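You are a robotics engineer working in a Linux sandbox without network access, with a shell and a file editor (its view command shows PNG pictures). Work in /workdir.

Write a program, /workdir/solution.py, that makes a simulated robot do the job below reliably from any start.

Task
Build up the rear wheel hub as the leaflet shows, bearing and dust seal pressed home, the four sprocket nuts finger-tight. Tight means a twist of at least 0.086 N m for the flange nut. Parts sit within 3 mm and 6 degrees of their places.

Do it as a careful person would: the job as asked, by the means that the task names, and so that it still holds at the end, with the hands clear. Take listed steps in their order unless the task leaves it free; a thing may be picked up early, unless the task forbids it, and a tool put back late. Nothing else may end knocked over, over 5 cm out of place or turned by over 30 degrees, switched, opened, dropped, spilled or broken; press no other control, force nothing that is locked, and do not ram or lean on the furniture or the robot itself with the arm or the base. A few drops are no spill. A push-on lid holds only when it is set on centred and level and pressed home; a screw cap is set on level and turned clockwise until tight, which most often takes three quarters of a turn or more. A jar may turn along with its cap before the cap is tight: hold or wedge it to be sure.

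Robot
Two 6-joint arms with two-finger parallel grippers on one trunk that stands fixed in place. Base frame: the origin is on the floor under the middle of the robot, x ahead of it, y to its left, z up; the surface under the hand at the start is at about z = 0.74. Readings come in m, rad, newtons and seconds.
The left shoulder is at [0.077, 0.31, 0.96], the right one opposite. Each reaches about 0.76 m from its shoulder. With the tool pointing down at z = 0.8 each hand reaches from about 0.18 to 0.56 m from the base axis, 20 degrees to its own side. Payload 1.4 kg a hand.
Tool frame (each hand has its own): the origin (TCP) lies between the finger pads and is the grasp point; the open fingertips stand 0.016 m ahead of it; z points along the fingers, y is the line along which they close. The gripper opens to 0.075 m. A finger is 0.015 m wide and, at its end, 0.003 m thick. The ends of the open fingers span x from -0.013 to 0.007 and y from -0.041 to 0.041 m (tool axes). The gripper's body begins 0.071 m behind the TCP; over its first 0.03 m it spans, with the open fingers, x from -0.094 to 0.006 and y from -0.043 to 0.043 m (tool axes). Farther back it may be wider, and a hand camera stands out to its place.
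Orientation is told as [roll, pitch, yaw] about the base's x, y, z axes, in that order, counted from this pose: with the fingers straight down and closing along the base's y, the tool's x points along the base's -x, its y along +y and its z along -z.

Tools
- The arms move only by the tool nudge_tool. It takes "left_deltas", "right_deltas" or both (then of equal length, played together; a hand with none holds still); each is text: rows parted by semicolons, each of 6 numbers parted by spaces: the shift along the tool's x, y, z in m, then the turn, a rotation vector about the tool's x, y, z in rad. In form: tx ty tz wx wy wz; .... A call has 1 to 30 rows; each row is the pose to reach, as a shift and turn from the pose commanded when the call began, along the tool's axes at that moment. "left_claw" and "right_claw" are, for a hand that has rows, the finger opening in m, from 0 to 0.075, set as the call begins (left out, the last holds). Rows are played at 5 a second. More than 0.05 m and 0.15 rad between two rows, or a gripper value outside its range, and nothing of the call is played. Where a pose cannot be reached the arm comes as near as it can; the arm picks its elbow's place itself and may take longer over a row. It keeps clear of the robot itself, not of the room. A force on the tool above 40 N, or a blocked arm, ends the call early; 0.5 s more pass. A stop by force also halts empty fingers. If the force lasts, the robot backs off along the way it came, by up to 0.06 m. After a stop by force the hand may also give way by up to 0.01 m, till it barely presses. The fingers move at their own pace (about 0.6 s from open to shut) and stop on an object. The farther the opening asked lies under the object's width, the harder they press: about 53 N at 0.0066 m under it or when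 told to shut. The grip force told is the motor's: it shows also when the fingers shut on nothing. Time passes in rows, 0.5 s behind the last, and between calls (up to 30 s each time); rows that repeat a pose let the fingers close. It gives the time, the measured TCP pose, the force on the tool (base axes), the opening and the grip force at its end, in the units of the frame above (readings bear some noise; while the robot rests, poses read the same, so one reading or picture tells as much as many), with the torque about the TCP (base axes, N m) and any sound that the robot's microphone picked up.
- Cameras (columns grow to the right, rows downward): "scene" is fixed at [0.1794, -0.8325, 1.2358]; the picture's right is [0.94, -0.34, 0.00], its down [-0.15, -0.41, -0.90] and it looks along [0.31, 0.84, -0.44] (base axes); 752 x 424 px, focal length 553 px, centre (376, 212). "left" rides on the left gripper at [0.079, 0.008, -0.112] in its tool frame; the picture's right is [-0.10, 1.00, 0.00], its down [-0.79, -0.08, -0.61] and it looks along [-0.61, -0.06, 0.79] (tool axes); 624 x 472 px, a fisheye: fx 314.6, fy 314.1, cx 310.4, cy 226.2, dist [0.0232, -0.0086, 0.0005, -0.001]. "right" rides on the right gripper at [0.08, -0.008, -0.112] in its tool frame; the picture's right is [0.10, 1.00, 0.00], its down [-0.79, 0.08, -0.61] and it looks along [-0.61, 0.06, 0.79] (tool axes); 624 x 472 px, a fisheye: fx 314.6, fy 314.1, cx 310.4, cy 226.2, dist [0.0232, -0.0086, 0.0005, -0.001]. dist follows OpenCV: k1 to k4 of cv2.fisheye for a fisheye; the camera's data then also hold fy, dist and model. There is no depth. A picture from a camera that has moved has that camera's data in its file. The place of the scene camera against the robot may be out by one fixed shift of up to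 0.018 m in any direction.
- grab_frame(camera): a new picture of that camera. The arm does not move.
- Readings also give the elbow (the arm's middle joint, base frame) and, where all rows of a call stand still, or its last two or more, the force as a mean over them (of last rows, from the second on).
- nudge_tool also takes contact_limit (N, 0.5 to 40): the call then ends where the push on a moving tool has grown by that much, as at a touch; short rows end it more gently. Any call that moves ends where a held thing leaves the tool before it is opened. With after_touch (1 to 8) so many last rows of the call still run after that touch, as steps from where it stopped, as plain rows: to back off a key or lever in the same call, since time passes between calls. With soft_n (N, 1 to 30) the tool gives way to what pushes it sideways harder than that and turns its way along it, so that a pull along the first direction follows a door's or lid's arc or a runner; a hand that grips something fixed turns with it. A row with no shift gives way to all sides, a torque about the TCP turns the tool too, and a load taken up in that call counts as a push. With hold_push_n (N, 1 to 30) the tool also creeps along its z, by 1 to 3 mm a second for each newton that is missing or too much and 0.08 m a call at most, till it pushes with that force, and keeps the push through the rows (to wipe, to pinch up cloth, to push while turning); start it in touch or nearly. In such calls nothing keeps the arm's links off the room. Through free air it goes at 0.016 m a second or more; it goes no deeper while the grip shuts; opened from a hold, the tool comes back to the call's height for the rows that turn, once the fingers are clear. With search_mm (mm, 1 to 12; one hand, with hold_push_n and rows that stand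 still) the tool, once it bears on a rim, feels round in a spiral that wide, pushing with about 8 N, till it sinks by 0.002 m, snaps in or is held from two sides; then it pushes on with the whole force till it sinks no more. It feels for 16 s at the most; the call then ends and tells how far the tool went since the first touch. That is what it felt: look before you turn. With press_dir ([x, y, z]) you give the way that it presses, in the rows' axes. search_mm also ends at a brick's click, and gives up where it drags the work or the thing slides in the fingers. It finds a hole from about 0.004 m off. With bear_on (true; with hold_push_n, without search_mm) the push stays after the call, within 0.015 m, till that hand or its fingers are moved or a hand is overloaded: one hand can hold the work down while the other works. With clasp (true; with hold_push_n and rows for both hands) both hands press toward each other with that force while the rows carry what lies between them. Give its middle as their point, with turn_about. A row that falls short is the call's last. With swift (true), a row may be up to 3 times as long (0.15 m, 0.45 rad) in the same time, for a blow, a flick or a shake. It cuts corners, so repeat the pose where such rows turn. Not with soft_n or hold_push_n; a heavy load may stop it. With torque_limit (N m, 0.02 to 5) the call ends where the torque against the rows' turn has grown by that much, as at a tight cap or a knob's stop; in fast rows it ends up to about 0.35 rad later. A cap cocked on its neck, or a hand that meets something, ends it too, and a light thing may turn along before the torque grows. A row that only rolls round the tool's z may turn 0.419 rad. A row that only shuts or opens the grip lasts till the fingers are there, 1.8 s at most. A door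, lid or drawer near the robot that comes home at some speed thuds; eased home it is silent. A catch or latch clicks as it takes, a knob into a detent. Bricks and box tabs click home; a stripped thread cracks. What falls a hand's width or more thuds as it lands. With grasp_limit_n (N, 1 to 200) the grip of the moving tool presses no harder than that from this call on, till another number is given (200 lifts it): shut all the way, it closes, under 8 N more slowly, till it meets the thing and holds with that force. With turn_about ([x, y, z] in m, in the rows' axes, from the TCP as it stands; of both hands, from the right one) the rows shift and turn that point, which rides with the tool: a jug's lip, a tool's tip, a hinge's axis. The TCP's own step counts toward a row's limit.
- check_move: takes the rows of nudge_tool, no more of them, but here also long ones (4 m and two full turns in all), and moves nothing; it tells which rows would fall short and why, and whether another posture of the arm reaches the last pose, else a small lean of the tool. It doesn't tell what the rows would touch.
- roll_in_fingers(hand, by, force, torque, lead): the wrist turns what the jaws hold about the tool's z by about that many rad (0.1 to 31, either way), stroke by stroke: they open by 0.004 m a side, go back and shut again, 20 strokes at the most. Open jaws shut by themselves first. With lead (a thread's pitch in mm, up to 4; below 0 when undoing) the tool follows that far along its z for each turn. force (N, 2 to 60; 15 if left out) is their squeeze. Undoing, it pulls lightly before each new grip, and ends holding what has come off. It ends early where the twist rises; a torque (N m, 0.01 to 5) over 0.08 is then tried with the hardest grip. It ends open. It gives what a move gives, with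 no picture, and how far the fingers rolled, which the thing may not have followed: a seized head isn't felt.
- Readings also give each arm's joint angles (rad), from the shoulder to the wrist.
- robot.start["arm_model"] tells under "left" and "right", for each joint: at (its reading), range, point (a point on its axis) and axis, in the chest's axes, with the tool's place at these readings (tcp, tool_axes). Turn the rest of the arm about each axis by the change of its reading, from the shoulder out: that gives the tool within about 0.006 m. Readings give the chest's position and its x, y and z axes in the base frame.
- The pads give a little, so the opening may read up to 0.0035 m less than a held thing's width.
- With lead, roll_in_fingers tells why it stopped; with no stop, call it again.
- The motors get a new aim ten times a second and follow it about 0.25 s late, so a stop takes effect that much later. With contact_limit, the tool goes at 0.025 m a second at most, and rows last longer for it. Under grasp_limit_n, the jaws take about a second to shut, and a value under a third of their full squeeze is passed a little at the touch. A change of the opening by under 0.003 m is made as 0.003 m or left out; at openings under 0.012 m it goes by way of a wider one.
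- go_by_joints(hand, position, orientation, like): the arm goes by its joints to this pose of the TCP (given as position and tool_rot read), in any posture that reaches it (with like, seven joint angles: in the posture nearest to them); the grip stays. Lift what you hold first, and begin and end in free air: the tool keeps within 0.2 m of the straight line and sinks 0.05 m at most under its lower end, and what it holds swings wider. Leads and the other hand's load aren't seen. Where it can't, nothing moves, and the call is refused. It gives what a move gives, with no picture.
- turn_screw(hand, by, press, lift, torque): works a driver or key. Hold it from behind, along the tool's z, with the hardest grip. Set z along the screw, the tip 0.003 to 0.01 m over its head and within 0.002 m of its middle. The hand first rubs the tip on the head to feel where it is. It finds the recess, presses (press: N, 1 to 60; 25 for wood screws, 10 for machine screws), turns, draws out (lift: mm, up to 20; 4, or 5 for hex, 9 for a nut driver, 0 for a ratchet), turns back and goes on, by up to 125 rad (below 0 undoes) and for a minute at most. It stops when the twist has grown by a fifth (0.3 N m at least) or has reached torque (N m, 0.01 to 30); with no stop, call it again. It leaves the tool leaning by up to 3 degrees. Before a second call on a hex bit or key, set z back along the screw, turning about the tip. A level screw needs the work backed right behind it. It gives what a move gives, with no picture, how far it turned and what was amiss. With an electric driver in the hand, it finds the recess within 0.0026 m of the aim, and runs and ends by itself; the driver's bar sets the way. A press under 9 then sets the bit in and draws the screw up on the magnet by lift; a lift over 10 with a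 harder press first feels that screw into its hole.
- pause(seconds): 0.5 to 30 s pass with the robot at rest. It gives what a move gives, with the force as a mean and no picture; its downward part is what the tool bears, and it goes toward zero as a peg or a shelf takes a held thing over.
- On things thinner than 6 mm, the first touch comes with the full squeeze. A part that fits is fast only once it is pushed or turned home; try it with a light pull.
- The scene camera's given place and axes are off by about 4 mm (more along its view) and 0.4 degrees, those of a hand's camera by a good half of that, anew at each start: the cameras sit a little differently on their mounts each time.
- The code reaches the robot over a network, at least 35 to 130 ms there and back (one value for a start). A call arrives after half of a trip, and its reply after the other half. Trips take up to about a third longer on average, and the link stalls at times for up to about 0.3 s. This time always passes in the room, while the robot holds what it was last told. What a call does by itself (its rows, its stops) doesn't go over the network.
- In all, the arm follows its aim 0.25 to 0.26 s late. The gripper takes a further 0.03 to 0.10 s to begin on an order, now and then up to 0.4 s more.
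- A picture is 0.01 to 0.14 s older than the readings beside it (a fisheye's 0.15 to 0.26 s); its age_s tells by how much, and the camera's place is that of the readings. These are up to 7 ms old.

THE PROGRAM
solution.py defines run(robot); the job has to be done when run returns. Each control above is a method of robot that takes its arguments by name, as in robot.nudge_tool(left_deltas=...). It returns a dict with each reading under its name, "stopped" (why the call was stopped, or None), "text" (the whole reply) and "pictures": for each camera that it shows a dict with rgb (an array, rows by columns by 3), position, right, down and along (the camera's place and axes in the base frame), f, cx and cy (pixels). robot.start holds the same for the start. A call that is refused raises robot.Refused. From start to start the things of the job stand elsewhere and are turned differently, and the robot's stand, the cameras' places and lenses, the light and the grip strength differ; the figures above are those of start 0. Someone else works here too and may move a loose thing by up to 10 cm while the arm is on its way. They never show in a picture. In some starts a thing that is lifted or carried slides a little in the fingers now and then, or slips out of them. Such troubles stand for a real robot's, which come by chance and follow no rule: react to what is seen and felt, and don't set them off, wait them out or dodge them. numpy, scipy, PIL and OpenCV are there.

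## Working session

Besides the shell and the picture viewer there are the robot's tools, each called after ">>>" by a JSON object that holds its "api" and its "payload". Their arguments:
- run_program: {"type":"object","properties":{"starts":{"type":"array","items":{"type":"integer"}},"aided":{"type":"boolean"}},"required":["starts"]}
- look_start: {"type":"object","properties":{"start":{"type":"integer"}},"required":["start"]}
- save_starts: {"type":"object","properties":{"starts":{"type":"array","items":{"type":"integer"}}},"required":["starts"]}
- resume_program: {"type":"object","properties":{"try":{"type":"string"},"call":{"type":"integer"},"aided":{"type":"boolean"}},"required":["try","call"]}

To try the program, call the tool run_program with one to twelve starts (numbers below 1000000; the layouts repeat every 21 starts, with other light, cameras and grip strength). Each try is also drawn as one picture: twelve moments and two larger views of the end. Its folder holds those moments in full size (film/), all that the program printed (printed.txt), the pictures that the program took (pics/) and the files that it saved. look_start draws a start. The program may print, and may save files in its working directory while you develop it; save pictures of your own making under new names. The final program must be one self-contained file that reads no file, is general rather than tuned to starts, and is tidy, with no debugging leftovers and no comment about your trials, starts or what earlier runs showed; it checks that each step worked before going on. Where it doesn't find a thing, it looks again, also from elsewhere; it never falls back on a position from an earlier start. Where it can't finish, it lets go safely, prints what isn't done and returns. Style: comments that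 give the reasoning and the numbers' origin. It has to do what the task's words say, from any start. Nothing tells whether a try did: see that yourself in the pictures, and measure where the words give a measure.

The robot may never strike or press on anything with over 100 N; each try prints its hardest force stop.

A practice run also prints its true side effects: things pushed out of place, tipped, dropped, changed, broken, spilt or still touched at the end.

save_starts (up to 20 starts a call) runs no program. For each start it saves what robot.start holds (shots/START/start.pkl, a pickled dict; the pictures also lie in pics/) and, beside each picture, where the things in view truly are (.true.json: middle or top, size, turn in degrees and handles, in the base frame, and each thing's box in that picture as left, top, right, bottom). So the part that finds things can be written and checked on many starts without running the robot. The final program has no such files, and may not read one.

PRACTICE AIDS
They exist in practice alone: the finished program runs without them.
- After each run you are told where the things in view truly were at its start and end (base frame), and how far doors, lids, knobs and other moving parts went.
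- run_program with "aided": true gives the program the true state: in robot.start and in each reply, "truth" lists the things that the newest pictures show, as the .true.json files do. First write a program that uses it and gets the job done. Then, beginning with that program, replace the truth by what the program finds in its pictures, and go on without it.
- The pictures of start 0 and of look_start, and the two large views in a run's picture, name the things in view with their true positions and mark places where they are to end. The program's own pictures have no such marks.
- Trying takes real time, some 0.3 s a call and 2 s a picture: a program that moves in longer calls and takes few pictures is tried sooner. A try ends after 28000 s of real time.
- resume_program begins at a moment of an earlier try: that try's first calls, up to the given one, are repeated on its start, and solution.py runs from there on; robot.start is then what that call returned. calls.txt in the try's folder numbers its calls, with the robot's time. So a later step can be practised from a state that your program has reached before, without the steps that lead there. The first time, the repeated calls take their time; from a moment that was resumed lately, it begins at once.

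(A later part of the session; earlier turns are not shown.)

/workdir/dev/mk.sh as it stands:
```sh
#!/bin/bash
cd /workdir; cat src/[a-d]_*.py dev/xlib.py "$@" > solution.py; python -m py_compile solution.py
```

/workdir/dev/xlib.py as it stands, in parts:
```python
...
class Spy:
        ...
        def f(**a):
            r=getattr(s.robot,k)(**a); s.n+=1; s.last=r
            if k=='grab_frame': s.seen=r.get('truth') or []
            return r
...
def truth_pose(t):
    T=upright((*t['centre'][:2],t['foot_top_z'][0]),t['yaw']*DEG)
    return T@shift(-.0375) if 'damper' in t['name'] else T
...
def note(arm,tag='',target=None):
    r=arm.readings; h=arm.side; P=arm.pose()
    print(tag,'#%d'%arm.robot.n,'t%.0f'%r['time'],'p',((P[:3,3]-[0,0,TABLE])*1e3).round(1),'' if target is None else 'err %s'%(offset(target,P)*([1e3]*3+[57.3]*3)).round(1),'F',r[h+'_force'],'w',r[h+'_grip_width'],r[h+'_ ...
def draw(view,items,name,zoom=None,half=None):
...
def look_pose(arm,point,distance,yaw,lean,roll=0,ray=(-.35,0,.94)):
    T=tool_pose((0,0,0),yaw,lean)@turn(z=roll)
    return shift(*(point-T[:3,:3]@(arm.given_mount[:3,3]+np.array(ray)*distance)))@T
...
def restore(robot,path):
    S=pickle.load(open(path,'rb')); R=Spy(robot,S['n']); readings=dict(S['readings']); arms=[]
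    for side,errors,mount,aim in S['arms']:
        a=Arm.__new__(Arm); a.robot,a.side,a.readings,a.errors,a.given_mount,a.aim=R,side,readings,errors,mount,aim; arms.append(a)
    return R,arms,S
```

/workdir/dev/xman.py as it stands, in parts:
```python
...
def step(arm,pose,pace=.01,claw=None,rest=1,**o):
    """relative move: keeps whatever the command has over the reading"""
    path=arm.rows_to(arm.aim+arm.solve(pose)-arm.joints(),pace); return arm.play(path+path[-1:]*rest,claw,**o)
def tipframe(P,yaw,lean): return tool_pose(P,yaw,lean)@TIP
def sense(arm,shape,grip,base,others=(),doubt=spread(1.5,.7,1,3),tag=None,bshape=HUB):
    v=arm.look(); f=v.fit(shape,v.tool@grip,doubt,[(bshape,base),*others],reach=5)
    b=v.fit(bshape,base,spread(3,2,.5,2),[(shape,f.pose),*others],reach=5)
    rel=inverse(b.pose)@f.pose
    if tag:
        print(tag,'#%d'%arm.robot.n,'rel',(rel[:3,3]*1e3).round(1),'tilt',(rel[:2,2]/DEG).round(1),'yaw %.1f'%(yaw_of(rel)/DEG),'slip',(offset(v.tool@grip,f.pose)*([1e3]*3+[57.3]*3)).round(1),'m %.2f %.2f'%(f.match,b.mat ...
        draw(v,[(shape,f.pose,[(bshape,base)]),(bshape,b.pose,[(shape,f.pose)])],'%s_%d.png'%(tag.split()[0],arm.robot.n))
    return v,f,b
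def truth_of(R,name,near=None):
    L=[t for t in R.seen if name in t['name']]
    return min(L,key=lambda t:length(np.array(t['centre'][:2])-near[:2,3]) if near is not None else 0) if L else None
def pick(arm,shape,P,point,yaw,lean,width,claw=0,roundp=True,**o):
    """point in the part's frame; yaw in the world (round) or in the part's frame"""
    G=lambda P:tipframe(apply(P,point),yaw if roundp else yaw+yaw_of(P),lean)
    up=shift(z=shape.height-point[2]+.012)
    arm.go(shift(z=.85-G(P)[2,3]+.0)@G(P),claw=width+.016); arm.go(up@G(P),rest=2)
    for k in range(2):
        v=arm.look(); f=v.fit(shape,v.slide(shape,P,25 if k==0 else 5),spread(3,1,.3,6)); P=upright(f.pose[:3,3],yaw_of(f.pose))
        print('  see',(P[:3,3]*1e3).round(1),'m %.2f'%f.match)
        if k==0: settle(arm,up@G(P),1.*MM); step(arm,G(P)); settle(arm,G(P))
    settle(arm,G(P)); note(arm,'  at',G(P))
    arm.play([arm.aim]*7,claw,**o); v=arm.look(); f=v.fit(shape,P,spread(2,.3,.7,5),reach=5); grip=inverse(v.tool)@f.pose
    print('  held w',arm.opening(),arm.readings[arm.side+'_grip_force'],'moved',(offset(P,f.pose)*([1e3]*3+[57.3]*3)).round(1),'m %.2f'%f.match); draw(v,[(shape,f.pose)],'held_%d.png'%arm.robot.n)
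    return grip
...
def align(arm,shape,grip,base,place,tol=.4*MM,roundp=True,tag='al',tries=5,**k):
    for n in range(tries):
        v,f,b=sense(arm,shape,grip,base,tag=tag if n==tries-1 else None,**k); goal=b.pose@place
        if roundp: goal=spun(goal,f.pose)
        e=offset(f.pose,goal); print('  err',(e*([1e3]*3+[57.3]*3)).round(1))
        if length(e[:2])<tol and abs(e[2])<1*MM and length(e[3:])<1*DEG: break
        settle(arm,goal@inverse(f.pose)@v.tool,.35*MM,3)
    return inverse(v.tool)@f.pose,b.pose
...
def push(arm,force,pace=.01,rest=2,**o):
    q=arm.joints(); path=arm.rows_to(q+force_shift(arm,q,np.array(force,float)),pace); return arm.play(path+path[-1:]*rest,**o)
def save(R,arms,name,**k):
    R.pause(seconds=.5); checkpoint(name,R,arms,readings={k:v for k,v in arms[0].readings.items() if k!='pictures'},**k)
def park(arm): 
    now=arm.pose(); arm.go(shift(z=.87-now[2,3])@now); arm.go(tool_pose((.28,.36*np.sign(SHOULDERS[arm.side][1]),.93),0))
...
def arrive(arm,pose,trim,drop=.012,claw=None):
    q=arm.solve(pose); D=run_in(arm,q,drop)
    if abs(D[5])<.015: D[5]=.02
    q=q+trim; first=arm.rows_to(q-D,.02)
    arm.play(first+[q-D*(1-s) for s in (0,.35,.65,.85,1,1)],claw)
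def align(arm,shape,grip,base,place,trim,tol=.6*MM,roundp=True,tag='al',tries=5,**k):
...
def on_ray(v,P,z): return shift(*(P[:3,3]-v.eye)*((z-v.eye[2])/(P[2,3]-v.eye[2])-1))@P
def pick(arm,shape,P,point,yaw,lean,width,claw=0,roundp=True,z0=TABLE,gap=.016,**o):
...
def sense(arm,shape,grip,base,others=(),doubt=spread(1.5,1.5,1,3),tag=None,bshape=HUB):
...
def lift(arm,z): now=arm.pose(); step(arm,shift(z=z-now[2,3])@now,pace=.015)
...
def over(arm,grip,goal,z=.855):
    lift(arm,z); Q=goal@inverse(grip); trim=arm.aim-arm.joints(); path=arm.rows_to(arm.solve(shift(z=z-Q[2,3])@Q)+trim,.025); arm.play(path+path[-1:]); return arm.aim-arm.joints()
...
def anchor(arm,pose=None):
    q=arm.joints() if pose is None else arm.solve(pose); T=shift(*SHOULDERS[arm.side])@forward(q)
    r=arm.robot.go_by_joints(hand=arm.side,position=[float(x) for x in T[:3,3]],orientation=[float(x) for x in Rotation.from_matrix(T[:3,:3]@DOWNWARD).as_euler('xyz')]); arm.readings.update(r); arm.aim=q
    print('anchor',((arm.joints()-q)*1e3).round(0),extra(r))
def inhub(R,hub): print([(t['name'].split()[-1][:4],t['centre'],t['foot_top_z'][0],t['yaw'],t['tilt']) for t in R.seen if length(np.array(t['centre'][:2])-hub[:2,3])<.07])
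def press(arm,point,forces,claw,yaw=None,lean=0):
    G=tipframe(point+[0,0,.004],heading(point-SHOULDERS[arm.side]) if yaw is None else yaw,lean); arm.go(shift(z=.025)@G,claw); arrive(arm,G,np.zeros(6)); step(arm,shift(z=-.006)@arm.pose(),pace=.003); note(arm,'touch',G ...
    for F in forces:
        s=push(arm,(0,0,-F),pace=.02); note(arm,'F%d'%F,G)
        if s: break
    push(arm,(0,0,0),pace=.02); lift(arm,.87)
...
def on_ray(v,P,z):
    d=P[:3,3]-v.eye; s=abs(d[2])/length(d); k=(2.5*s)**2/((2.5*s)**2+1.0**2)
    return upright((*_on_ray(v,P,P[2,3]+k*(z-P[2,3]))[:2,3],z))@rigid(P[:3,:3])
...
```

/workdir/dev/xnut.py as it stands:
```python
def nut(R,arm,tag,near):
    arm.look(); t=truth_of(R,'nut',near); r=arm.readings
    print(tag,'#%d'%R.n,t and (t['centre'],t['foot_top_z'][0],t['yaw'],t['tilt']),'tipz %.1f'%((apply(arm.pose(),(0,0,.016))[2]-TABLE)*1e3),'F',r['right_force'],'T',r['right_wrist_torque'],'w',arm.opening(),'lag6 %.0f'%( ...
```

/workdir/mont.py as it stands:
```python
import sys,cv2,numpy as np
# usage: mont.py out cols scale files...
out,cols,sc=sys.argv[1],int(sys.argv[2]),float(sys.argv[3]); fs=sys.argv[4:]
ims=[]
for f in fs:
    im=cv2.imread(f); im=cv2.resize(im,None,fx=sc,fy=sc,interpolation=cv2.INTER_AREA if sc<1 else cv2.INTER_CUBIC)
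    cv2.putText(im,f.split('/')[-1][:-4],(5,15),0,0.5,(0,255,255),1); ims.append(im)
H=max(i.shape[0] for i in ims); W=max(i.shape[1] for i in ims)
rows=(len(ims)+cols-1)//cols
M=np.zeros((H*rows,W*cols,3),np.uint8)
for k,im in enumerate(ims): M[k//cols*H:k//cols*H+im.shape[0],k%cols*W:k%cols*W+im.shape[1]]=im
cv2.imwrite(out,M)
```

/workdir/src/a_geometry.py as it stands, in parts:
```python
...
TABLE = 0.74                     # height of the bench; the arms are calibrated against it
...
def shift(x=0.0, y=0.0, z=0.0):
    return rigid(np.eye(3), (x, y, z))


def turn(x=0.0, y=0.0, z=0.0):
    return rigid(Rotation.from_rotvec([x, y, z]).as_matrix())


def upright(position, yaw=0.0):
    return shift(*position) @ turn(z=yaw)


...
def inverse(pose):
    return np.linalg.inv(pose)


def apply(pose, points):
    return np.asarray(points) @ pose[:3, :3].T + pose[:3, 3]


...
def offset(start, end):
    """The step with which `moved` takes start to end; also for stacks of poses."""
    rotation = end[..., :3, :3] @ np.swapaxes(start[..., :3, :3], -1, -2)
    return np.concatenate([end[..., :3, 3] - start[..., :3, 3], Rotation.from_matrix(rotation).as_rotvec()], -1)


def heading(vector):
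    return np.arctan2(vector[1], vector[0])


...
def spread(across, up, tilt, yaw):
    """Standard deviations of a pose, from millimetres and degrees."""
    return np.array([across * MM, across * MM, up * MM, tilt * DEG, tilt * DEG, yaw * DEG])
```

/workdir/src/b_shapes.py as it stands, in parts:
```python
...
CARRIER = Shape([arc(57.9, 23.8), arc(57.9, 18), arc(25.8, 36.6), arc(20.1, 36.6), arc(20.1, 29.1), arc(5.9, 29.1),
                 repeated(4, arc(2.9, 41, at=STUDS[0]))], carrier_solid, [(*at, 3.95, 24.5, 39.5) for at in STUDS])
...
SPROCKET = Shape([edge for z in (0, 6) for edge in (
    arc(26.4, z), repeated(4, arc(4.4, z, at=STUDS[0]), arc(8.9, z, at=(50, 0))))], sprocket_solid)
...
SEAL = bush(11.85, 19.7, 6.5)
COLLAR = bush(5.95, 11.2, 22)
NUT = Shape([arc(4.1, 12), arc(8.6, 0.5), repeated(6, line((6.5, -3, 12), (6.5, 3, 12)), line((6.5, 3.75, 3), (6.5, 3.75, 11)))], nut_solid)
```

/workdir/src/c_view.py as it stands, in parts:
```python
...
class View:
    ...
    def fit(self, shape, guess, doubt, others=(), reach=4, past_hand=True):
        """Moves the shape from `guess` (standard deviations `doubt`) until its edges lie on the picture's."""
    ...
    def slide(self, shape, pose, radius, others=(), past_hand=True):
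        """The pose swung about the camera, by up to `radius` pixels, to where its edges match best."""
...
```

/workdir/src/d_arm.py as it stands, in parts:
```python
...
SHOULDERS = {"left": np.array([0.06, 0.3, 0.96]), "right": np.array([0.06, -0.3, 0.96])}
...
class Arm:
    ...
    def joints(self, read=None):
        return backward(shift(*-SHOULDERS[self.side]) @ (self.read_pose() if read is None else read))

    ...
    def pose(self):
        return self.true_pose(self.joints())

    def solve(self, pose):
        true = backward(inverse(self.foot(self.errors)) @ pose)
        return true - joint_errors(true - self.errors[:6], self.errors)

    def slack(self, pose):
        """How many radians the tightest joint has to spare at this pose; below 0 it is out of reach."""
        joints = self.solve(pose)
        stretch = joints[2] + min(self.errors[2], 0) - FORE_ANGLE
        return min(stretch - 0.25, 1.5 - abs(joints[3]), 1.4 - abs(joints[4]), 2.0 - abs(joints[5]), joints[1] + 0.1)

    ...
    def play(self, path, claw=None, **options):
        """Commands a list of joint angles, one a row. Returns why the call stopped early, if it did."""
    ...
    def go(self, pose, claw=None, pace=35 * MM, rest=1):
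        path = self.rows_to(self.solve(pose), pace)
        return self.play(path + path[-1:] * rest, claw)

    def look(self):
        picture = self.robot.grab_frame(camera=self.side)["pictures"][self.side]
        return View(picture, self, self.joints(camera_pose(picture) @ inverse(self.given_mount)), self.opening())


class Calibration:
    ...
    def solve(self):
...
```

>>> {"api": "resume_program", "payload": {"try": "022_start19", "call": 482, "aided": true}}

```text
start 19: the program ran to its end; ended at 699 s after 44 calls; force stops 0; side effects: none; picture: runs/024_start19/film.png
truly, at the start (base frame, m): rear wheel hub middle [0.407, -0.015, 0.771], turned 0.0 degrees; black distance tube middle [0.483, 0.241, 0.757], turned -138.0 degrees; rubber damper middle [0.397, 0.28, 0.751], turned -27.0 degrees; rubber damper middle [0.742, 0.263, 0.751], turned 23.0 degrees; rubber damper middle [0.539, 0.121, 0.751], turned 96.0 degrees; rubber damper middle [0.543, -0.009, 0.751], turned 16.0 degrees; sprocket carrier middle [0.417, -0.23, 0.761], turned -71.0 degrees; chain sprocket middle [0.603, -0.225, 0.752], turned -70.0 degrees; silver axle collar middle [0.608, 0.148, 0.751], turned 170.0 degrees; wheel bearing middle [0.433, 0.13, 0.746], turned 49.0 degrees; green dust seal middle [0.652, -0.017, 0.744], turned -64.0 degrees; flange nut middle [0.408, -0.356, 0.746], turned 152.0 degrees; flange nut middle [0.471, -0.443, 0.746], turned 110.0 degrees; flange nut middle [0.591, -0.387, 0.746], turned 75.0 degrees; flange nut middle [0.405, -0.43, 0.746], turned 59.0 degrees
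truly, at the end (base frame, m): rear wheel hub middle [0.405, -0.015, 0.771], turned -2.0 degrees; rubber damper middle [0.742, 0.263, 0.751], turned 23.0 degrees; sprocket carrier middle [0.404, -0.014, 0.806], turned -92.0 degrees; chain sprocket middle [0.404, -0.014, 0.813], turned -92.0 degrees; silver axle collar middle [0.608, 0.148, 0.751], turned 170.0 degrees; green dust seal middle [0.652, -0.017, 0.744], turned -64.0 degrees; flange nut middle [0.371, -0.045, 0.824], turned 14.0 degrees; flange nut middle [0.471, -0.443, 0.746], turned 110.0 degrees; flange nut middle [0.591, -0.387, 0.746], turned 75.0 degrees; flange nut middle [0.405, -0.43, 0.746], turned 59.0 degrees; rear hub leaflet middle [0.795, -0.016, 0.873], turned -91.0 degrees
t573 #484 ([0.374, -0.047, 0.829], 0.823, 127.0, 0) tipz 86.0 F [1.4, 1.2, 2.7] T [-0.07, 0.06, 0.03] w 0.012 lag6 4 
t582 #487 ([0.373, -0.046, 0.829], 0.823, 2.0, 0) tipz 77.9 F [2.2, 2.0, 0.5] T [0.09, 0.06, 0.07] w 0.0147 lag6 15 
t592 #490 ([0.372, -0.046, 0.828], 0.822, -117.0, 0) tipz 78.1 F [1.5, 0.5, -0.3] T [0.06, 0.04, 0.05] w 0.016 lag6 8 
t601 #493 ([0.372, -0.046, 0.828], 0.822, 134.0, 0) tipz 77.9 F [1.5, 1.0, 0.6] T [0.07, -0.02, 0.03] w 0.0147 lag6 10 
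t610 #496 ([0.372, -0.046, 0.828], 0.821, 13.0, 0) tipz 77.9 F [1.0, 2.0, -0.6] T [0.01, 0.09, 0.01] w 0.0155 lag6 3 
t619 #499 ([0.371, -0.046, 0.827], 0.821, -103.0, 0) tipz 78.0 F [1.2, 1.3, 0.7] T [0.15, 0.0, 0.02] w 0.0155 lag6 5 
t628 #502 ([0.371, -0.045, 0.827], 0.821, 137.0, 0) tipz 78.0 F [0.6, -0.2, -0.7] T [0.11, 0.02, 0.03] w 0.0147 lag6 9 
t637 #505 ([0.371, -0.045, 0.826], 0.82, 17.0, 0) tipz 78.1 F [3.6, 3.1, -1.2] T [0.12, -0.09, 0.06] w 0.0158 lag6 11 
t646 #508 ([0.371, -0.045, 0.826], 0.82, -93.0, 0) tipz 77.7 F [1.1, 0.6, 0.9] T [0.17, -0.04, 0.04] w 0.015 lag6 8 
t655 #511 ([0.37, -0.045, 0.826], 0.819, 140.0, 0) tipz 78.0 F [0.9, -0.1, 0.6] T [0.12, -0.04, 0.04] w 0.0147 lag6 11 
t665 #514 ([0.37, -0.045, 0.825], 0.819, 22.0, 0) tipz 78.2 F [3.1, 2.0, -0.2] T [0.06, 0.0, 0.02] w 0.0158 lag6 8 
t674 #517 ([0.37, -0.045, 0.825], 0.819, -91.0, 0) tipz 77.9 F [1.0, 1.7, -1.3] T [0.02, 0.02, 0.07] w 0.0147 lag6 7 
t684 #520 ([0.37, -0.045, 0.824], 0.818, 141.0, 0) tipz 78.2 F [4.5, 5.0, 0.0] T [0.08, 0.02, 0.01] w 0.0147 lag6 8 
t693 #523 ([0.371, -0.045, 0.824], 0.818, 14.0, 0) tipz 78.5 F [0.6, 1.2, -0.9] T [0.33, -0.05, 0.03] w 0.0127 lag6 8 
end #525 ([0.371, -0.045, 0.824], 0.818, 14.0, 0) tipz 77.7 F [-2.9, -2.8, -0.7] T [0.03, 0.03, 0.06] w 0.0217 lag6 -2 
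[('hub', [0.405, -0.015, 0.771], 0.74, -2.0, 0), ('carr', [0.404, -0.014, 0.806], 0.785, -92.0, 0), ('spro', [0.404, -0.014, 0.813], 0.81, -92.0, 0), ('nut', [0.371, -0.045, 0.824], 0.818, 14.0, 0)]
CHECKPOINT turned 526
```

```bash
cd /workdir
cat > dev/x12.py <<'E'
def run(robot):
    R,arms,S=restore(robot,'/workdir/runs/024_start19/turned.pkl'); arm=arms[1]; hub,D,car,stud=S['hub'],S['D'],S['car'],S['stud']
    A=shift(-.003,.002,-.004)@S['A']@turn(z=0); N=15; W=2*np.pi/3; lag=np.zeros(6)
    arm.go(shift(z=.02)@A,.024); arrive(arm,A,lag); lag=arm.solve(A)-arm.joints(); print(lag); lag[:]=0
    P=lambda s:arm.solve(A@turn(z=W*s))+lag
    for k in range(9):
        s=arm.play([arm.aim]*3+[P(j/N) for j in range(1,N+1)]+[P(1)],0,torque_limit=.15); nut(R,arm,'t%.0f q6 %.2f'%(arm.readings['time'],arm.joints()[5]),car@stud)
        if s: break
        arm.play([arm.aim]*2+[P(j/N) for j in range(N-1,-1,-1)]+[P(0)],.022)
    inhub(R,hub); save(R,arms,'tight',hub=hub,truth=S['truth'],D=D,car=car,stud=stud,A=A,lag=lag)
    B=arm.pose()
    for k in range(1,9):
        arm.play([arm.solve(B@turn(z=.05*k))]*3); nut(R,arm,'more',car@stud); print('   hub',truth_of(R,'hub')['yaw'],arm.readings['right_wrist_torque'])
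E
dev/mk.sh dev/xman.py dev/xnut.py dev/x12.py
```

```text
(no output)
```

>>> {"api": "resume_program", "payload": {"try": "024_start19", "call": 526, "aided": true}}

```text
start 19: the program ran to its end; ended at 758 s after 33 calls; force stops 0; side effects: rh nut1 is still touched; picture: runs/025_start19/film.png
truly, at the start (base frame, m): rear wheel hub middle [0.407, -0.015, 0.771], turned 0.0 degrees; black distance tube middle [0.483, 0.241, 0.757], turned -138.0 degrees; rubber damper middle [0.397, 0.28, 0.751], turned -27.0 degrees; rubber damper middle [0.742, 0.263, 0.751], turned 23.0 degrees; rubber damper middle [0.539, 0.121, 0.751], turned 96.0 degrees; rubber damper middle [0.543, -0.009, 0.751], turned 16.0 degrees; sprocket carrier middle [0.417, -0.23, 0.761], turned -71.0 degrees; chain sprocket middle [0.603, -0.225, 0.752], turned -70.0 degrees; silver axle collar middle [0.608, 0.148, 0.751], turned 170.0 degrees; wheel bearing middle [0.433, 0.13, 0.746], turned 49.0 degrees; green dust seal middle [0.652, -0.017, 0.744], turned -64.0 degrees; flange nut middle [0.408, -0.356, 0.746], turned 152.0 degrees; flange nut middle [0.471, -0.443, 0.746], turned 110.0 degrees; flange nut middle [0.591, -0.387, 0.746], turned 75.0 degrees; flange nut middle [0.405, -0.43, 0.746], turned 59.0 degrees
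truly, at the end (base frame, m): rear wheel hub middle [0.405, -0.016, 0.771], turned -6.0 degrees; rubber damper middle [0.742, 0.263, 0.751], turned 23.0 degrees; sprocket carrier middle [0.404, -0.015, 0.806], turned -98.0 degrees; chain sprocket middle [0.404, -0.015, 0.813], turned -98.0 degrees; silver axle collar middle [0.608, 0.148, 0.751], turned 170.0 degrees; green dust seal middle [0.652, -0.017, 0.744], turned -64.0 degrees; flange nut middle [0.368, -0.042, 0.822], turned -140.0 degrees; flange nut middle [0.471, -0.443, 0.746], turned 110.0 degrees; flange nut middle [0.591, -0.387, 0.746], turned 75.0 degrees; flange nut middle [0.405, -0.43, 0.746], turned 59.0 degrees; rear hub leaflet middle [0.795, -0.016, 0.873], turned -91.0 degrees
[ 0.0015  0.0075  0.0001 -0.0028  0.0022  0.005 ]
t708 q6 1.01 #530 ([0.37, -0.044, 0.823], 0.817, -112.0, 0) tipz 84.2 F [-1.5, -1.7, 0.7] T [0.04, -0.03, 0.08] w 0.012 lag6 4 
t718 q6 1.01 #533 ([0.37, -0.044, 0.823], 0.817, 128.0, 0) tipz 80.6 F [3.0, 1.4, 1.4] T [-0.04, 0.06, 0.04] w 0.012 lag6 6 
t729 q6 1.01 #536 ([0.37, -0.044, 0.823], 0.817, 9.0, 0) tipz 80.3 F [2.1, 0.9, 1.1] T [0.08, -0.08, 0.01] w 0.012 lag6 10 
t739 q6 1.01 #539 ([0.37, -0.044, 0.822], 0.816, -111.0, 0) tipz 80.4 F [5.5, 3.3, 0.0] T [-0.06, 0.13, 0.07] w 0.012 lag6 7 
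STOP 541 stopped in row 6 (right hand): the torque grew by the amount asked; the commanded pose is now the measured one
t746 q6 -0.69 #542 ([0.371, -0.045, 0.822], 0.816, -124.0, 0) tipz 79.9 F [0.8, 0.8, -0.8] T [-0.05, 0.11, -0.02] w 0.012 lag6 0 stopped in row 6 (right hand): the torque grew by the amount asked; the commanded pose is now the measured one
[('hub', [0.405, -0.015, 0.771], 0.74, -2.0, 0), ('carr', [0.404, -0.014, 0.806], 0.785, -92.0, 0), ('spro', [0.404, -0.014, 0.813], 0.81, -92.0, 0), ('nut', [0.371, -0.045, 0.822], 0.816, -124.0, 0)]
CHECKPOINT tight 543
more #545 ([0.37, -0.045, 0.822], 0.816, -126.0, 0) tipz 80.0 F [0.9, -0.1, 1.3] T [0.03, 0.0, 0.06] w 0.012 lag6 19 
   hub -2.0 [0.03, 0.0, 0.06]
more #547 ([0.37, -0.044, 0.822], 0.816, -126.0, 0) tipz 79.5 F [-1.5, -1.5, 0.0] T [0.02, -0.08, 0.27] w 0.0123 lag6 39 
   hub -2.0 [0.02, -0.08, 0.27]
more #549 ([0.37, -0.044, 0.822], 0.816, -128.0, 0) tipz 79.4 F [1.0, -0.4, 0.4] T [-0.03, 0.05, 0.28] w 0.0123 lag6 44 
   hub -2.0 [-0.03, 0.05, 0.28]
more #551 ([0.37, -0.044, 0.822], 0.816, -130.0, 0) tipz 79.4 F [-2.0, -2.0, 0.5] T [0.01, -0.1, 0.38] w 0.0123 lag6 51 
   hub -2.0 [0.01, -0.1, 0.38]
more #553 ([0.37, -0.044, 0.822], 0.816, -133.0, 0) tipz 79.5 F [-1.5, -1.2, -0.2] T [-0.01, 0.0, 0.36] w 0.0123 lag6 53 
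   hub -2.0 [-0.01, 0.0, 0.36]
more #555 ([0.369, -0.044, 0.822], 0.816, -135.0, 0) tipz 79.6 F [0.3, -0.2, -0.5] T [-0.07, 0.03, 0.34] w 0.0123 lag6 51 
   hub -3.0 [-0.07, 0.03, 0.34]
more #557 ([0.369, -0.043, 0.822], 0.816, -138.0, 0) tipz 79.8 F [-0.3, 0.4, 0.0] T [-0.04, -0.06, 0.33] w 0.0123 lag6 50 
   hub -5.0 [-0.04, -0.06, 0.33]
more #559 ([0.368, -0.042, 0.822], 0.816, -140.0, 0) tipz 79.7 F [-1.5, -0.6, 0.1] T [-0.13, -0.09, 0.33] w 0.0125 lag6 47 
   hub -6.0 [-0.13, -0.09, 0.33]
```

```bash
cd /workdir
cat > dev/x13.py <<'E'
def far(R,arm,shape,P,z,width,spot,**o):
    az=lambda P:heading(P[:3,3]-SHOULDERS[arm.side])
    arm.go(look_pose(arm,P[:3,3],.24,az(P),.6),rest=4); v=arm.look(); f=v.fit(shape,v.slide(shape,P,30),spread(10,1,.3,5)); P=on_ray(v,upright(f.pose[:3,3]),TABLE); print('far',f.match,f.pose[:3,3],P[:3,3])
    for lean in np.arange(0,1,.04):
        G=tipframe(apply(P,(0,0,z+.006*np.sin(lean))),az(P),lean)
        if arm.slack(G)>.12: break
    back=lambda G,d:shift(z=d*.6)@G@shift(z=-d); print('lean',lean,arm.slack(G))
    arm.go(back(G,.05),claw=width+.02); arrive(arm,back(G,.012),np.zeros(6)); trim=arm.aim-arm.joints(); arrive(arm,G,trim,.008); note(arm,'at',G)
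    v=arm.look(); f=v.fit(shape,P,spread(3,1.5,.5,5)); print('  see',(offset(P,f.pose)*1e3)[:3].round(1),f.match); draw(v,[(shape,f.pose)],'far_%d.png'%R.n,half=100)
    arm.play([arm.aim]*8,0,**o); note(arm,'held'); grip=inverse(arm.pose())@P; step(arm,back(arm.pose(),.05))
    H=tipframe(apply(spot,(0,0,z+.006*np.sin(lean))),az(spot),lean); arm.go(shift(z=.07)@H,pace=.025); step(arm,shift(z=.004)@H); step(arm,shift(z=-.002)@H); note(arm,'put',H); arm.play([arm.aim]*4,width+.02); lift(arm,.85)
    return spot
def run(robot):
    R,arms,S=restore(robot,'/workdir/runs/025_start19/tight.pkl'); arm=arms[1]; hub,D,car=S['hub'],S['D'],S['car']
    arm.play([arm.aim]*3,.024); park(arm); arm=arms[0]
    T=lambda n:[shift(*D)@truth_pose(t) for t in S['truth'] if n in t['name']]; az=lambda P:heading(P[:3,3]-SHOULDERS[arm.side])
    P=far(R,arm,SEAL,T('seal')[0],.0015,.039,upright((.42,.2,TABLE)),grasp_limit_n=12)
    arm.go(look_pose(arm,car[:3,3],.22,az(car),0),rest=4); v=arm.look(); oth=[(SPROCKET,car@shift(z=.0245))]; f=v.fit(CARRIER,v.slide(CARRIER,car,20,oth),spread(5,2,.5,5),oth,reach=7); car=f.pose; print('car',f.match,car[:3,3]); oth=[(SPROCKET,car@shift(z=.0245))]
    grip,trim=pick(arm,SEAL,P,(0,0,.003),az(P),.1,.039,grasp_limit_n=12)
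    Q=upright(car[:3,3],az(car)-az(P)); trim=over(arm,grip,Q,.87)
    grip,car,trim=align(arm,SEAL,grip,car,shift(z=.042),trim,others=oth,bshape=CARRIER,doubt=spread(1,1,1,3))
    step(arm,shift(z=-.012)@arm.pose(),pace=.003); sense(arm,SEAL,grip,car,oth,tag='down',bshape=CARRIER); push(arm,(0,0,-3)); sense(arm,SEAL,grip,car,oth,tag='down',bshape=CARRIER); push(arm,(0,0,0))
    arm.play([arm.aim]*4,.047); lift(arm,.87); arm.look(); inhub(R,hub)
    save(R,arms,'seal',hub=hub,truth=S['truth'],D=D,car=car)
    press(arm,apply(car,(0,0,.040)),(5,10,15,20,25,30,35),.027,lean=.05); v=arm.look(); inhub(R,hub); draw(v,[(SEAL,car@shift(z=.029),[(CARRIER,car)])],'sealed.png')
    save(R,arms,'sealed',hub=hub,truth=S['truth'],D=D,car=car); oth+=[(SEAL,car@shift(z=.029))]
    P=far(R,arm,COLLAR,T('collar')[0],.008,.023,upright((.42,.2,TABLE)),grasp_limit_n=200)
    grip,trim=pick(arm,COLLAR,P,(0,0,.012),az(P),.1,.023); trim=over(arm,grip,Q,.88)
    grip,car,trim=align(arm,COLLAR,grip,car,shift(z=.042),trim,others=oth,bshape=CARRIER,doubt=spread(1,1,1,3))
    step(arm,shift(z=-.017)@arm.pose(),pace=.003); sense(arm,COLLAR,grip,car,oth,tag='down',bshape=CARRIER); push(arm,(0,0,-4)); sense(arm,COLLAR,grip,car,oth,tag='down',bshape=CARRIER); push(arm,(0,0,0))
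    arm.play([arm.aim]*4,.032); lift(arm,.88); arm.look(); inhub(R,hub); park(arm); save(R,arms,'collar',hub=hub,truth=S['truth'],D=D,car=car)
E
dev/mk.sh dev/xman.py dev/x13.py
```

```text
(no output)
```

>>> {"api": "resume_program", "payload": {"try": "025_start19", "call": 543, "aided": true}}

```text
start 19: the program crashed; ended at 781 s after 16 calls; force stops 0; side effects: none; picture: runs/026_start19/film.png
truly, at the start (base frame, m): rear wheel hub middle [0.407, -0.015, 0.771], turned 0.0 degrees; black distance tube middle [0.483, 0.241, 0.757], turned -138.0 degrees; rubber damper middle [0.397, 0.28, 0.751], turned -27.0 degrees; rubber damper middle [0.742, 0.263, 0.751], turned 23.0 degrees; rubber damper middle [0.539, 0.121, 0.751], turned 96.0 degrees; rubber damper middle [0.543, -0.009, 0.751], turned 16.0 degrees; sprocket carrier middle [0.417, -0.23, 0.761], turned -71.0 degrees; chain sprocket middle [0.603, -0.225, 0.752], turned -70.0 degrees; silver axle collar middle [0.608, 0.148, 0.751], turned 170.0 degrees; wheel bearing middle [0.433, 0.13, 0.746], turned 49.0 degrees; green dust seal middle [0.652, -0.017, 0.744], turned -64.0 degrees; flange nut middle [0.408, -0.356, 0.746], turned 152.0 degrees; flange nut middle [0.471, -0.443, 0.746], turned 110.0 degrees; flange nut middle [0.591, -0.387, 0.746], turned 75.0 degrees; flange nut middle [0.405, -0.43, 0.746], turned 59.0 degrees
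truly, at the end (base frame, m): rear wheel hub middle [0.405, -0.015, 0.771], turned -2.0 degrees; rubber damper middle [0.742, 0.263, 0.751], turned 23.0 degrees; sprocket carrier middle [0.404, -0.014, 0.806], turned -92.0 degrees; chain sprocket middle [0.404, -0.014, 0.813], turned -92.0 degrees; silver axle collar middle [0.608, 0.148, 0.751], turned 170.0 degrees; green dust seal middle [0.42, 0.208, 0.744], turned -52.0 degrees; flange nut middle [0.371, -0.045, 0.822], turned -124.0 degrees; flange nut middle [0.471, -0.443, 0.746], turned 110.0 degrees; flange nut middle [0.591, -0.387, 0.746], turned 75.0 degrees; flange nut middle [0.405, -0.43, 0.746], turned 59.0 degrees; rear hub leaflet middle [0.795, -0.016, 0.873], turned -91.0 degrees
far 0.8719441919568189 [ 0.6454 -0.0309  0.743 ] [ 0.648  -0.0324  0.74  ]
lean 0.84 0.2517909224338757
at #551 t763 p [640.2 -26.3  20.8] err [ 2.6  0.2  4.2  0.1 -0.5  0.4] F [7.2, -4.6, -0.8] w 0.059 0.1 
  see [ 3.  -1.3 -0.5] 0.3504056332642703
held #553 t767 p [639.9 -27.6  19.9]  F [-3.0, 1.9, 1.7] w 0.0267 7.8 
put #557 t777 p [410.7 203.2  17.3] err [ 2.1  0.   0.6 -0.3 -0.7 -0.1] F [-1.1, 0.9, 3.2] w 0.0267 7.9 
Traceback (most recent call last):
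  File "solution.py", line 808, in run
    arm.go(look_pose(arm,car[:3,3],.22,az(car),0),rest=4); v=arm.look(); oth=[(SPROCKET,car@shift(z=.0245))]; f=v.fit(CARRIER,v.slide(CARRIER,car,20,oth),spread(5,2,.5,5),oth,reach=7); car=f.pose; print('car',f.match,car[:3,3]); oth=[(SPROCKET,car@shift(z=.0245))]
    ~~~~~~^^^^^^^^^^^^^^^^^^^^^^^^^^^^^^^^^^^^^^^^^^^^^^^
  File "solution.py", line 504, in go
    return self.play(path + path[-1:] * rest, claw)
           ~~~~~~~~~^^^^^^^^^^^^^^^^^^^^^^^^^^^^^^^
  File "solution.py", line 786, in guarded
    z=self.true_pose(np.array(path))[:,2,3]; assert z.min()>TABLE-.12 and np.array(path)[:,2].min()>.3 and np.array(path)[:,2].max()<2.6,'bad path'
                                                    ^^^^^^^^^^^^^^^^^^^^^^^^^^^^^^^^^^^^^^^^^^^^^^^^^^^^^^^^^^^^^^^^^^^^^^^^^^^^^^^^^^^^
AssertionError: bad path
```

```bash
cd /workdir
python - <<'E'
s=open('dev/x13.py').read()
s=s.replace("arm.play([arm.aim]*3,.024); park(arm); arm=arms[0]","R.n=559; arm.readings.update(R.pause(seconds=.5)); arm=arms[0]; anchor(arm)")
s=s.replace("P=far(R,arm,SEAL,T('seal')[0],.0015,.039,upright((.42,.2,TABLE)),grasp_limit_n=12)","P=upright((.412,.2,TABLE))")
s=s.replace("look_pose(arm,car[:3,3],.22,az(car),0)","look_pose(arm,car[:3,3],.22,az(car),.3)")
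s=s.replace("grip,trim=pick(arm,SEAL,P,(0,0,.003),az(P),.1,.039,grasp_limit_n=12)","P=upright(P[:3,3],az(P)); grip,trim=pick(arm,SEAL,P,(-.016*np.sin(az(P)),.016*np.cos(az(P)),.003),az(P),.1,.008,gap=.012,grasp_limit_n=12)")
s=s.replace("arm.play([arm.aim]*4,.047)","arm.play([arm.aim]*4,.015)").replace("Q=upright(car[:3,3],az(car)-az(P))","Q=upright(car[:3,3],az(car)-az(P))")
open('dev/x13.py','w').write(s)
s=open('dev/xman.py').read()
s=s.replace("G=lambda P:tipframe(apply(P,point),yaw if roundp","G=lambda P:tipframe(P[:3,3]+point if roundp else apply(P,point),yaw if roundp")
open('dev/xman.py','w').write(s)
E
sed -i 's/P=upright(P\[:3,3\],az(P)); grip/grip/' dev/x13.py; dev/mk.sh dev/xman.py dev/x13.py
```

```text
(no output)
```

>>> {"api": "resume_program", "payload": {"try": "026_start19", "call": 559, "aided": true}}

```text
start 19: the program crashed; ended at 874 s after 67 calls; force stops 0; side effects: none; picture: runs/027_start19/film.png
truly, at the start (base frame, m): rear wheel hub middle [0.407, -0.015, 0.771], turned 0.0 degrees; black distance tube middle [0.483, 0.241, 0.757], turned -138.0 degrees; rubber damper middle [0.397, 0.28, 0.751], turned -27.0 degrees; rubber damper middle [0.742, 0.263, 0.751], turned 23.0 degrees; rubber damper middle [0.539, 0.121, 0.751], turned 96.0 degrees; rubber damper middle [0.543, -0.009, 0.751], turned 16.0 degrees; sprocket carrier middle [0.417, -0.23, 0.761], turned -71.0 degrees; chain sprocket middle [0.603, -0.225, 0.752], turned -70.0 degrees; silver axle collar middle [0.608, 0.148, 0.751], turned 170.0 degrees; wheel bearing middle [0.433, 0.13, 0.746], turned 49.0 degrees; green dust seal middle [0.652, -0.017, 0.744], turned -64.0 degrees; flange nut middle [0.408, -0.356, 0.746], turned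 152.0 degrees; flange nut middle [0.471, -0.443, 0.746], turned 110.0 degrees; flange nut middle [0.591, -0.387, 0.746], turned 75.0 degrees; flange nut middle [0.405, -0.43, 0.746], turned 59.0 degrees
truly, at the end (base frame, m): rear wheel hub middle [0.635, 0.153, 0.771], turned -15.0 degrees; sprocket carrier middle [0.636, 0.154, 0.806], turned -105.0 degrees; chain sprocket middle [0.636, 0.155, 0.813], turned -105.0 degrees; green dust seal middle [0.636, 0.154, 0.819], turned -84.0 degrees; flange nut middle [0.597, 0.132, 0.822], turned -137.0 degrees; flange nut middle [0.471, -0.443, 0.746], turned 110.0 degrees; flange nut middle [0.591, -0.387, 0.746], turned 75.0 degrees; flange nut middle [0.405, -0.43, 0.746], turned 59.0 degrees; rear hub leaflet middle [0.797, -0.017, 0.873], turned -92.0 degrees
[0.6037 0.1491 0.74  ]
lean 0.36 0.19265227389195527
STOP 614 stopped in row 10 (left hand): the arm was blocked (hand on something outside); the commanded pose is now the measured one
at #614 t852 p [663.5 135.7  98.1] err [ 65.2 -14.9  73.   -5.  -17.2   0.7] F [-1.2, -0.2, -0.5] w 0.0432 0.0 stops so far: 2 | stopped in row 10 (left hand): the arm was blocked (hand on something outside); the commanded pose is now the measured one
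  see [0. 0. 0.] 0.0
held #616 t855 p [664.6 138.2  97.5]  F [-3.0, 0.8, 1.6] w 0.0 42.9 stops so far: 2
put #620 t864 p [414.8 202.2  23.2] err [ 0.2  0.7 -1.9 -0.  -0.3 -0.1] F [0.5, -0.8, 1.3] w 0.0 42.1 stops so far: 2
  see [424.  192.3 743.5] m 0.25 err [  7.2 -12.6 -21.   -1.8  -0.6  -0.3]
Traceback (most recent call last):
ValueError: not enough values to unpack (expected 2, got 0)

During handling of the above exception, another exception occurred:

Traceback (most recent call last):
  File "solution.py", line 818, in run
    grip,trim=pick(arm,COLLAR,P,(0,0,.012),az(P),.1,.023); trim=over(arm,grip,Q,.88)
                                                                ~~~~^^^^^^^^^^^^^^^^
  File "solution.py", line 762, in over
    lift(arm,z); Q=goal@inverse(grip); trim=arm.aim-arm.joints(); path=arm.rows_to(arm.solve(shift(z=z-Q[2,3])@Q)+trim,.025); arm.play(path+path[-1:]); return arm.aim-arm.joints()
                        ~~~~~~~^^^^^^
  File "solution.py", line 41, in inverse
    return np.linalg.inv(pose)
           ~~~~~~~~~~~~~^^^^^^
numpy.linalg.LinAlgError: 0-dimensional array given. Array must be at least two-dimensional
```

```bash
cd /workdir; head -40 runs/027_start19/printed.txt | cut -c1-260; ls runs/027_start19
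```

```text
anchor [-1.  0. -1.  3. -1. -1.] 
car 0.7482349968197135 [ 0.3935 -0.0221  0.7864]
  see [415.7 202.2 740.7] m 0.80 err [  2.5   2.8 -17.   -0.3   0.6  -0.1]
  see [415.4 202.4 741.3] m 0.77 err [ 1.5 -0.9  0.2  0.3 -0.8 -0.2]
  see [415.3 201.6 740.6] m 0.81 err [ 1.1 -2.1  0.6 -0.7 -0.2 -0. ]
  see [415.5 202.3 740.8] m 0.80 err [-0.2  1.9  0.5  0.1  0.1  0.1]
  held w 0.0097 25.6 moved [-0.2  0.6  0.  -0.1 -0.2 -0.2] dz -1.0 m 0.44
  err [ 2.2  0.6  1.1 -1.7  0.4  0. ] m 0.46 0.75
  err [-0.9  0.7 -1.4 -0.6 -0.   0. ] m 0.41 0.67
  err [ 1.2 -0.2 -1.   0.2  0.2 -0. ] m 0.44 0.70
  err [-0.8  0.8  0.8  0.4 -0.2 -0. ] m 0.46 0.67
al #586 rel [ 0.5 -0.6 42.9] tilt [-0.5  0.3] yaw -24.9 slip [-0.   0.4  0.   1.   0.2 -0.1] dz -0.8 m 0.41 0.66 F [-1.1, 0.3, 0.2] w 0.0097
  err [-0.5  0.6 -0.8  0.3  0.5 -0. ] m 0.41 0.66
down #588 rel [ 0.2  0.1 35.6] tilt [ 0.9 -1.8] yaw -24.9 slip [-0.8  1.   0.   2.6  1.5 -0.2] dz 1.1 m 0.51 0.70 F [-0.2, 0.0, 3.0] w 0.0097
down #590 rel [ 0.1  0.  35.6] tilt [ 0.5 -1.8] yaw -24.9 slip [-0.9  0.9  0.   2.4  1.3 -0.1] dz 0.9 m 0.50 0.68 F [-2.3, 2.1, 2.0] w 0.0097
[('hub', [0.405, -0.015, 0.771], 0.74, -2.0, 0), ('carr', [0.404, -0.014, 0.806], 0.785, -92.0, 0), ('spro', [0.404, -0.014, 0.813], 0.81, -92.0, 0), ('bear', [0.405, -0.015, 0.796], 0.79, 30.0, 0), ('seal', [0.404, -0.014, 0.82], 0.816, -72.0, 0), ('nut', [0.
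CHECKPOINT seal 595
touch #598 t830 p [393.5 -19.3 102.6] err [ 0.2  0.8 -5.1  0.2 -0.2  0.1] F [1.2, -0.5, 1.6] w 0.0267 0.1 
F5 #599 t831 p [393.  -19.3 101.7] err [-0.3  0.9 -6.   0.2 -0.2  0.1] F [4.2, -2.2, 6.4] w 0.0267 0.0 
F10 #600 t832 p [393.  -19.7  99.7] err [-0.3  0.4 -7.9  0.2 -0.   0. ] F [-1.2, 1.4, 7.8] w 0.0267 0.1 heard: snap
F15 #601 t834 p [391.9 -20.2  98.8] err [-1.4 -0.  -8.8  0.1  0.1 -0.1] F [-1.4, 0.8, 14.5] w 0.0267 0.1 
F20 #602 t835 p [391.4 -20.7  98. ] err [-2.  -0.5 -9.6  0.2  0.2 -0.2] F [-1.0, 1.0, 19.0] w 0.0267 0.0 
F25 #603 t836 p [391.2 -20.6  97.3] err [ -2.2  -0.5 -10.3   0.2   0.2  -0.2] F [0.1, 0.5, 24.7] w 0.0267 0.1 
F30 #604 t838 p [390.1 -19.1  95.2] err [ -3.2   1.1 -12.4   0.3   0.4  -0.2] F [1.4, -1.1, 29.7] w 0.0267 0.1 
STOP 605 stopped in row 3 (left hand): the arm was blocked (hand on something outside); the commanded pose is now the measured one
F35 #605 t839 p [387.6 -15.7 102.6] err [-5.8  4.4 -5.1  0.6  0.7 -0.2] F [2.2, -2.1, 1.7] w 0.0267 0.1 stops so far: 1 | stopped in row 3 (left hand): the arm was blocked (hand on something outside); the commanded pose is now the measured one
[('hub', [0.405, -0.015, 0.771], 0.74, -2.0, 0), ('carr', [0.404, -0.014, 0.806], 0.785, -92.0, 0), ('spro', [0.404, -0.014, 0.813], 0.81, -92.0, 0), ('bear', [0.405, -0.015, 0.796], 0.79, 30.0, 0), ('seal', [0.404, -0.014, 0.819], 0.815, -72.0, 0), ('nut', [0
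CHECKPOINT sealed 609
far 0.37393988393360966 [0.6002 0.1494 0.7437] [0.6037 0.1491 0.74  ]
lean 0.36 0.19265227389195527
STOP 614 stopped in row 10 (left hand): the arm was blocked (hand on something outside); the commanded pose is now the measured one
at #614 t852 p [663.5 135.7  98.1] err [ 65.2 -14.9  73.   -5.  -17.2   0.7] F [-1.2, -0.2, -0.5] w 0.0432 0.0 stops so far: 2 | stopped in row 10 (left hand): the arm was blocked (hand on something outside); the commanded pose is now the measured one
  see [0. 0. 0.] 0.0
held #616 t855 p [664.6 138.2  97.5]  F [-3.0, 0.8, 1.6] w 0.0 42.9 stops so far: 2
put #620 t864 p [414.8 202.2  23.2] err [ 0.2  0.7 -1.9 -0.  -0.3 -0.1] F [0.5, -0.8, 1.3] w 0.0 42.1 stops so far: 2
  see [424.  192.3 743.5] m 0.25 err [  7.2 -12.6 -21.   -1.8  -0.6  -0.3]
Traceback (most recent call last):
al_586.png
calls.txt
down_588.png
down_590.png
far_615.png
film
film.png
held_574.png
pics
printed.txt
seal.pkl
sealed.pkl
sealed.png
solution.py
```

View /workdir/runs/027_start19/film.png

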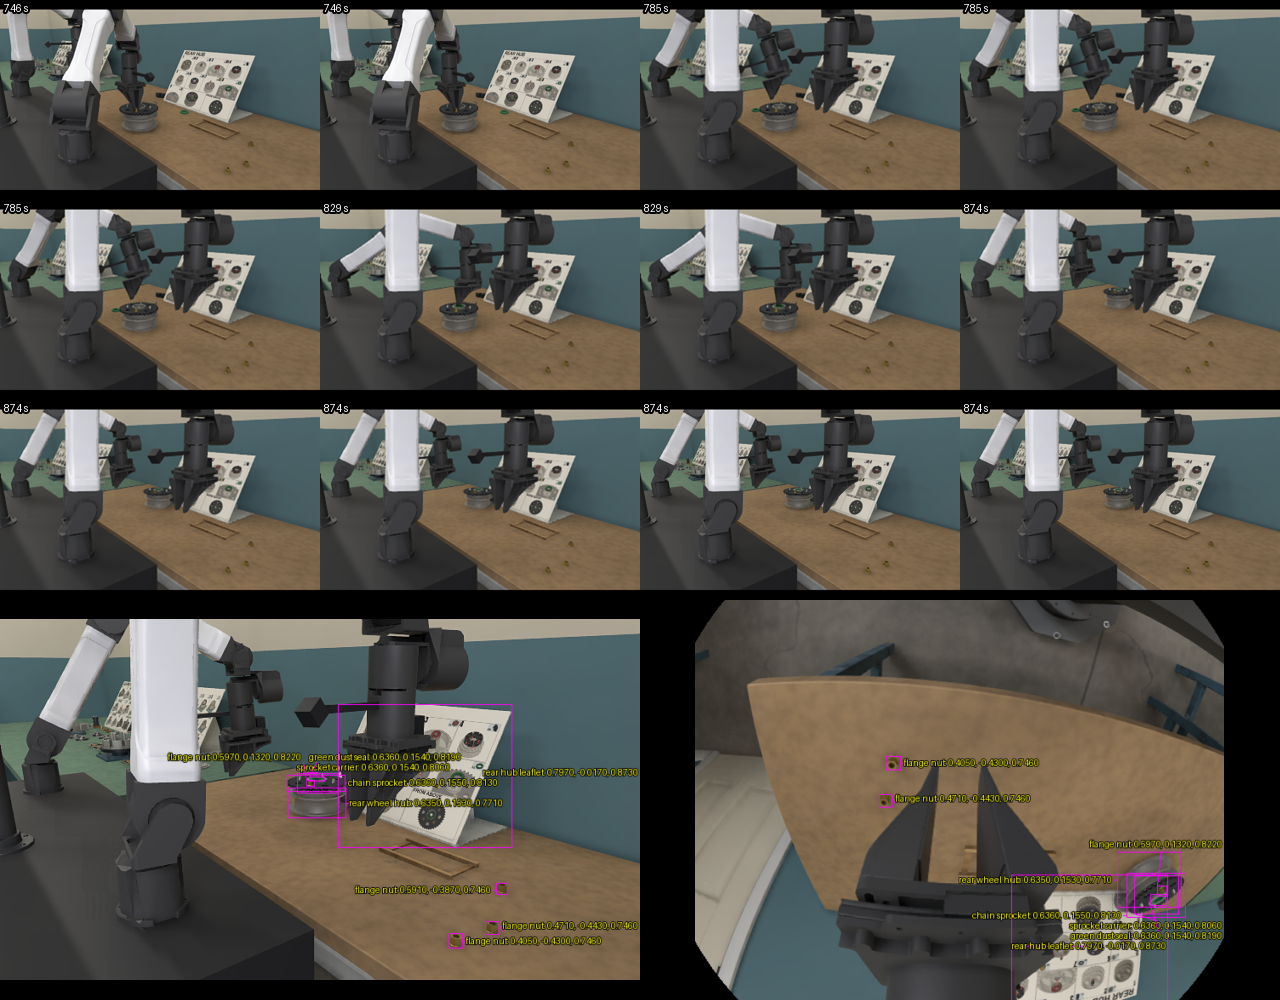

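```bash
cd /workdir; ls runs/027_start19/pics | grep png | tail -6; sed -n '600,620p' runs/027_start19/calls.txt | paste -sd' '; python mont.py v/m.png 4 0.7 $(ls runs/027_start19/pics/*left.png | tail -5 | head -4) runs/027_start19/{held_574,al_586,down_590,sealed}.png
```

```text
660_left.png
664_left.png
679_left.png
682_left.png
686_left.png
696_left.png
600 832.5 s nudge_tool 601 833.7 s nudge_tool 602 835.0 s nudge_tool 603 836.2 s nudge_tool 604 837.5 s nudge_tool 605 838.8 s nudge_tool 606 840.1 s nudge_tool 607 841.3 s nudge_tool 608 841.4 s grab_frame 609 842.6 s pause 610 845.4 s nudge_tool 611 845.5 s grab_frame 612 846.9 s nudge_tool 613 849.3 s nudge_tool 614 852.1 s nudge_tool 615 852.3 s grab_frame 616 854.7 s nudge_tool 617 857.2 s nudge_tool 618 860.5 s nudge_tool 619 862.7 s nudge_tool 620 863.9 s nudge_tool
```

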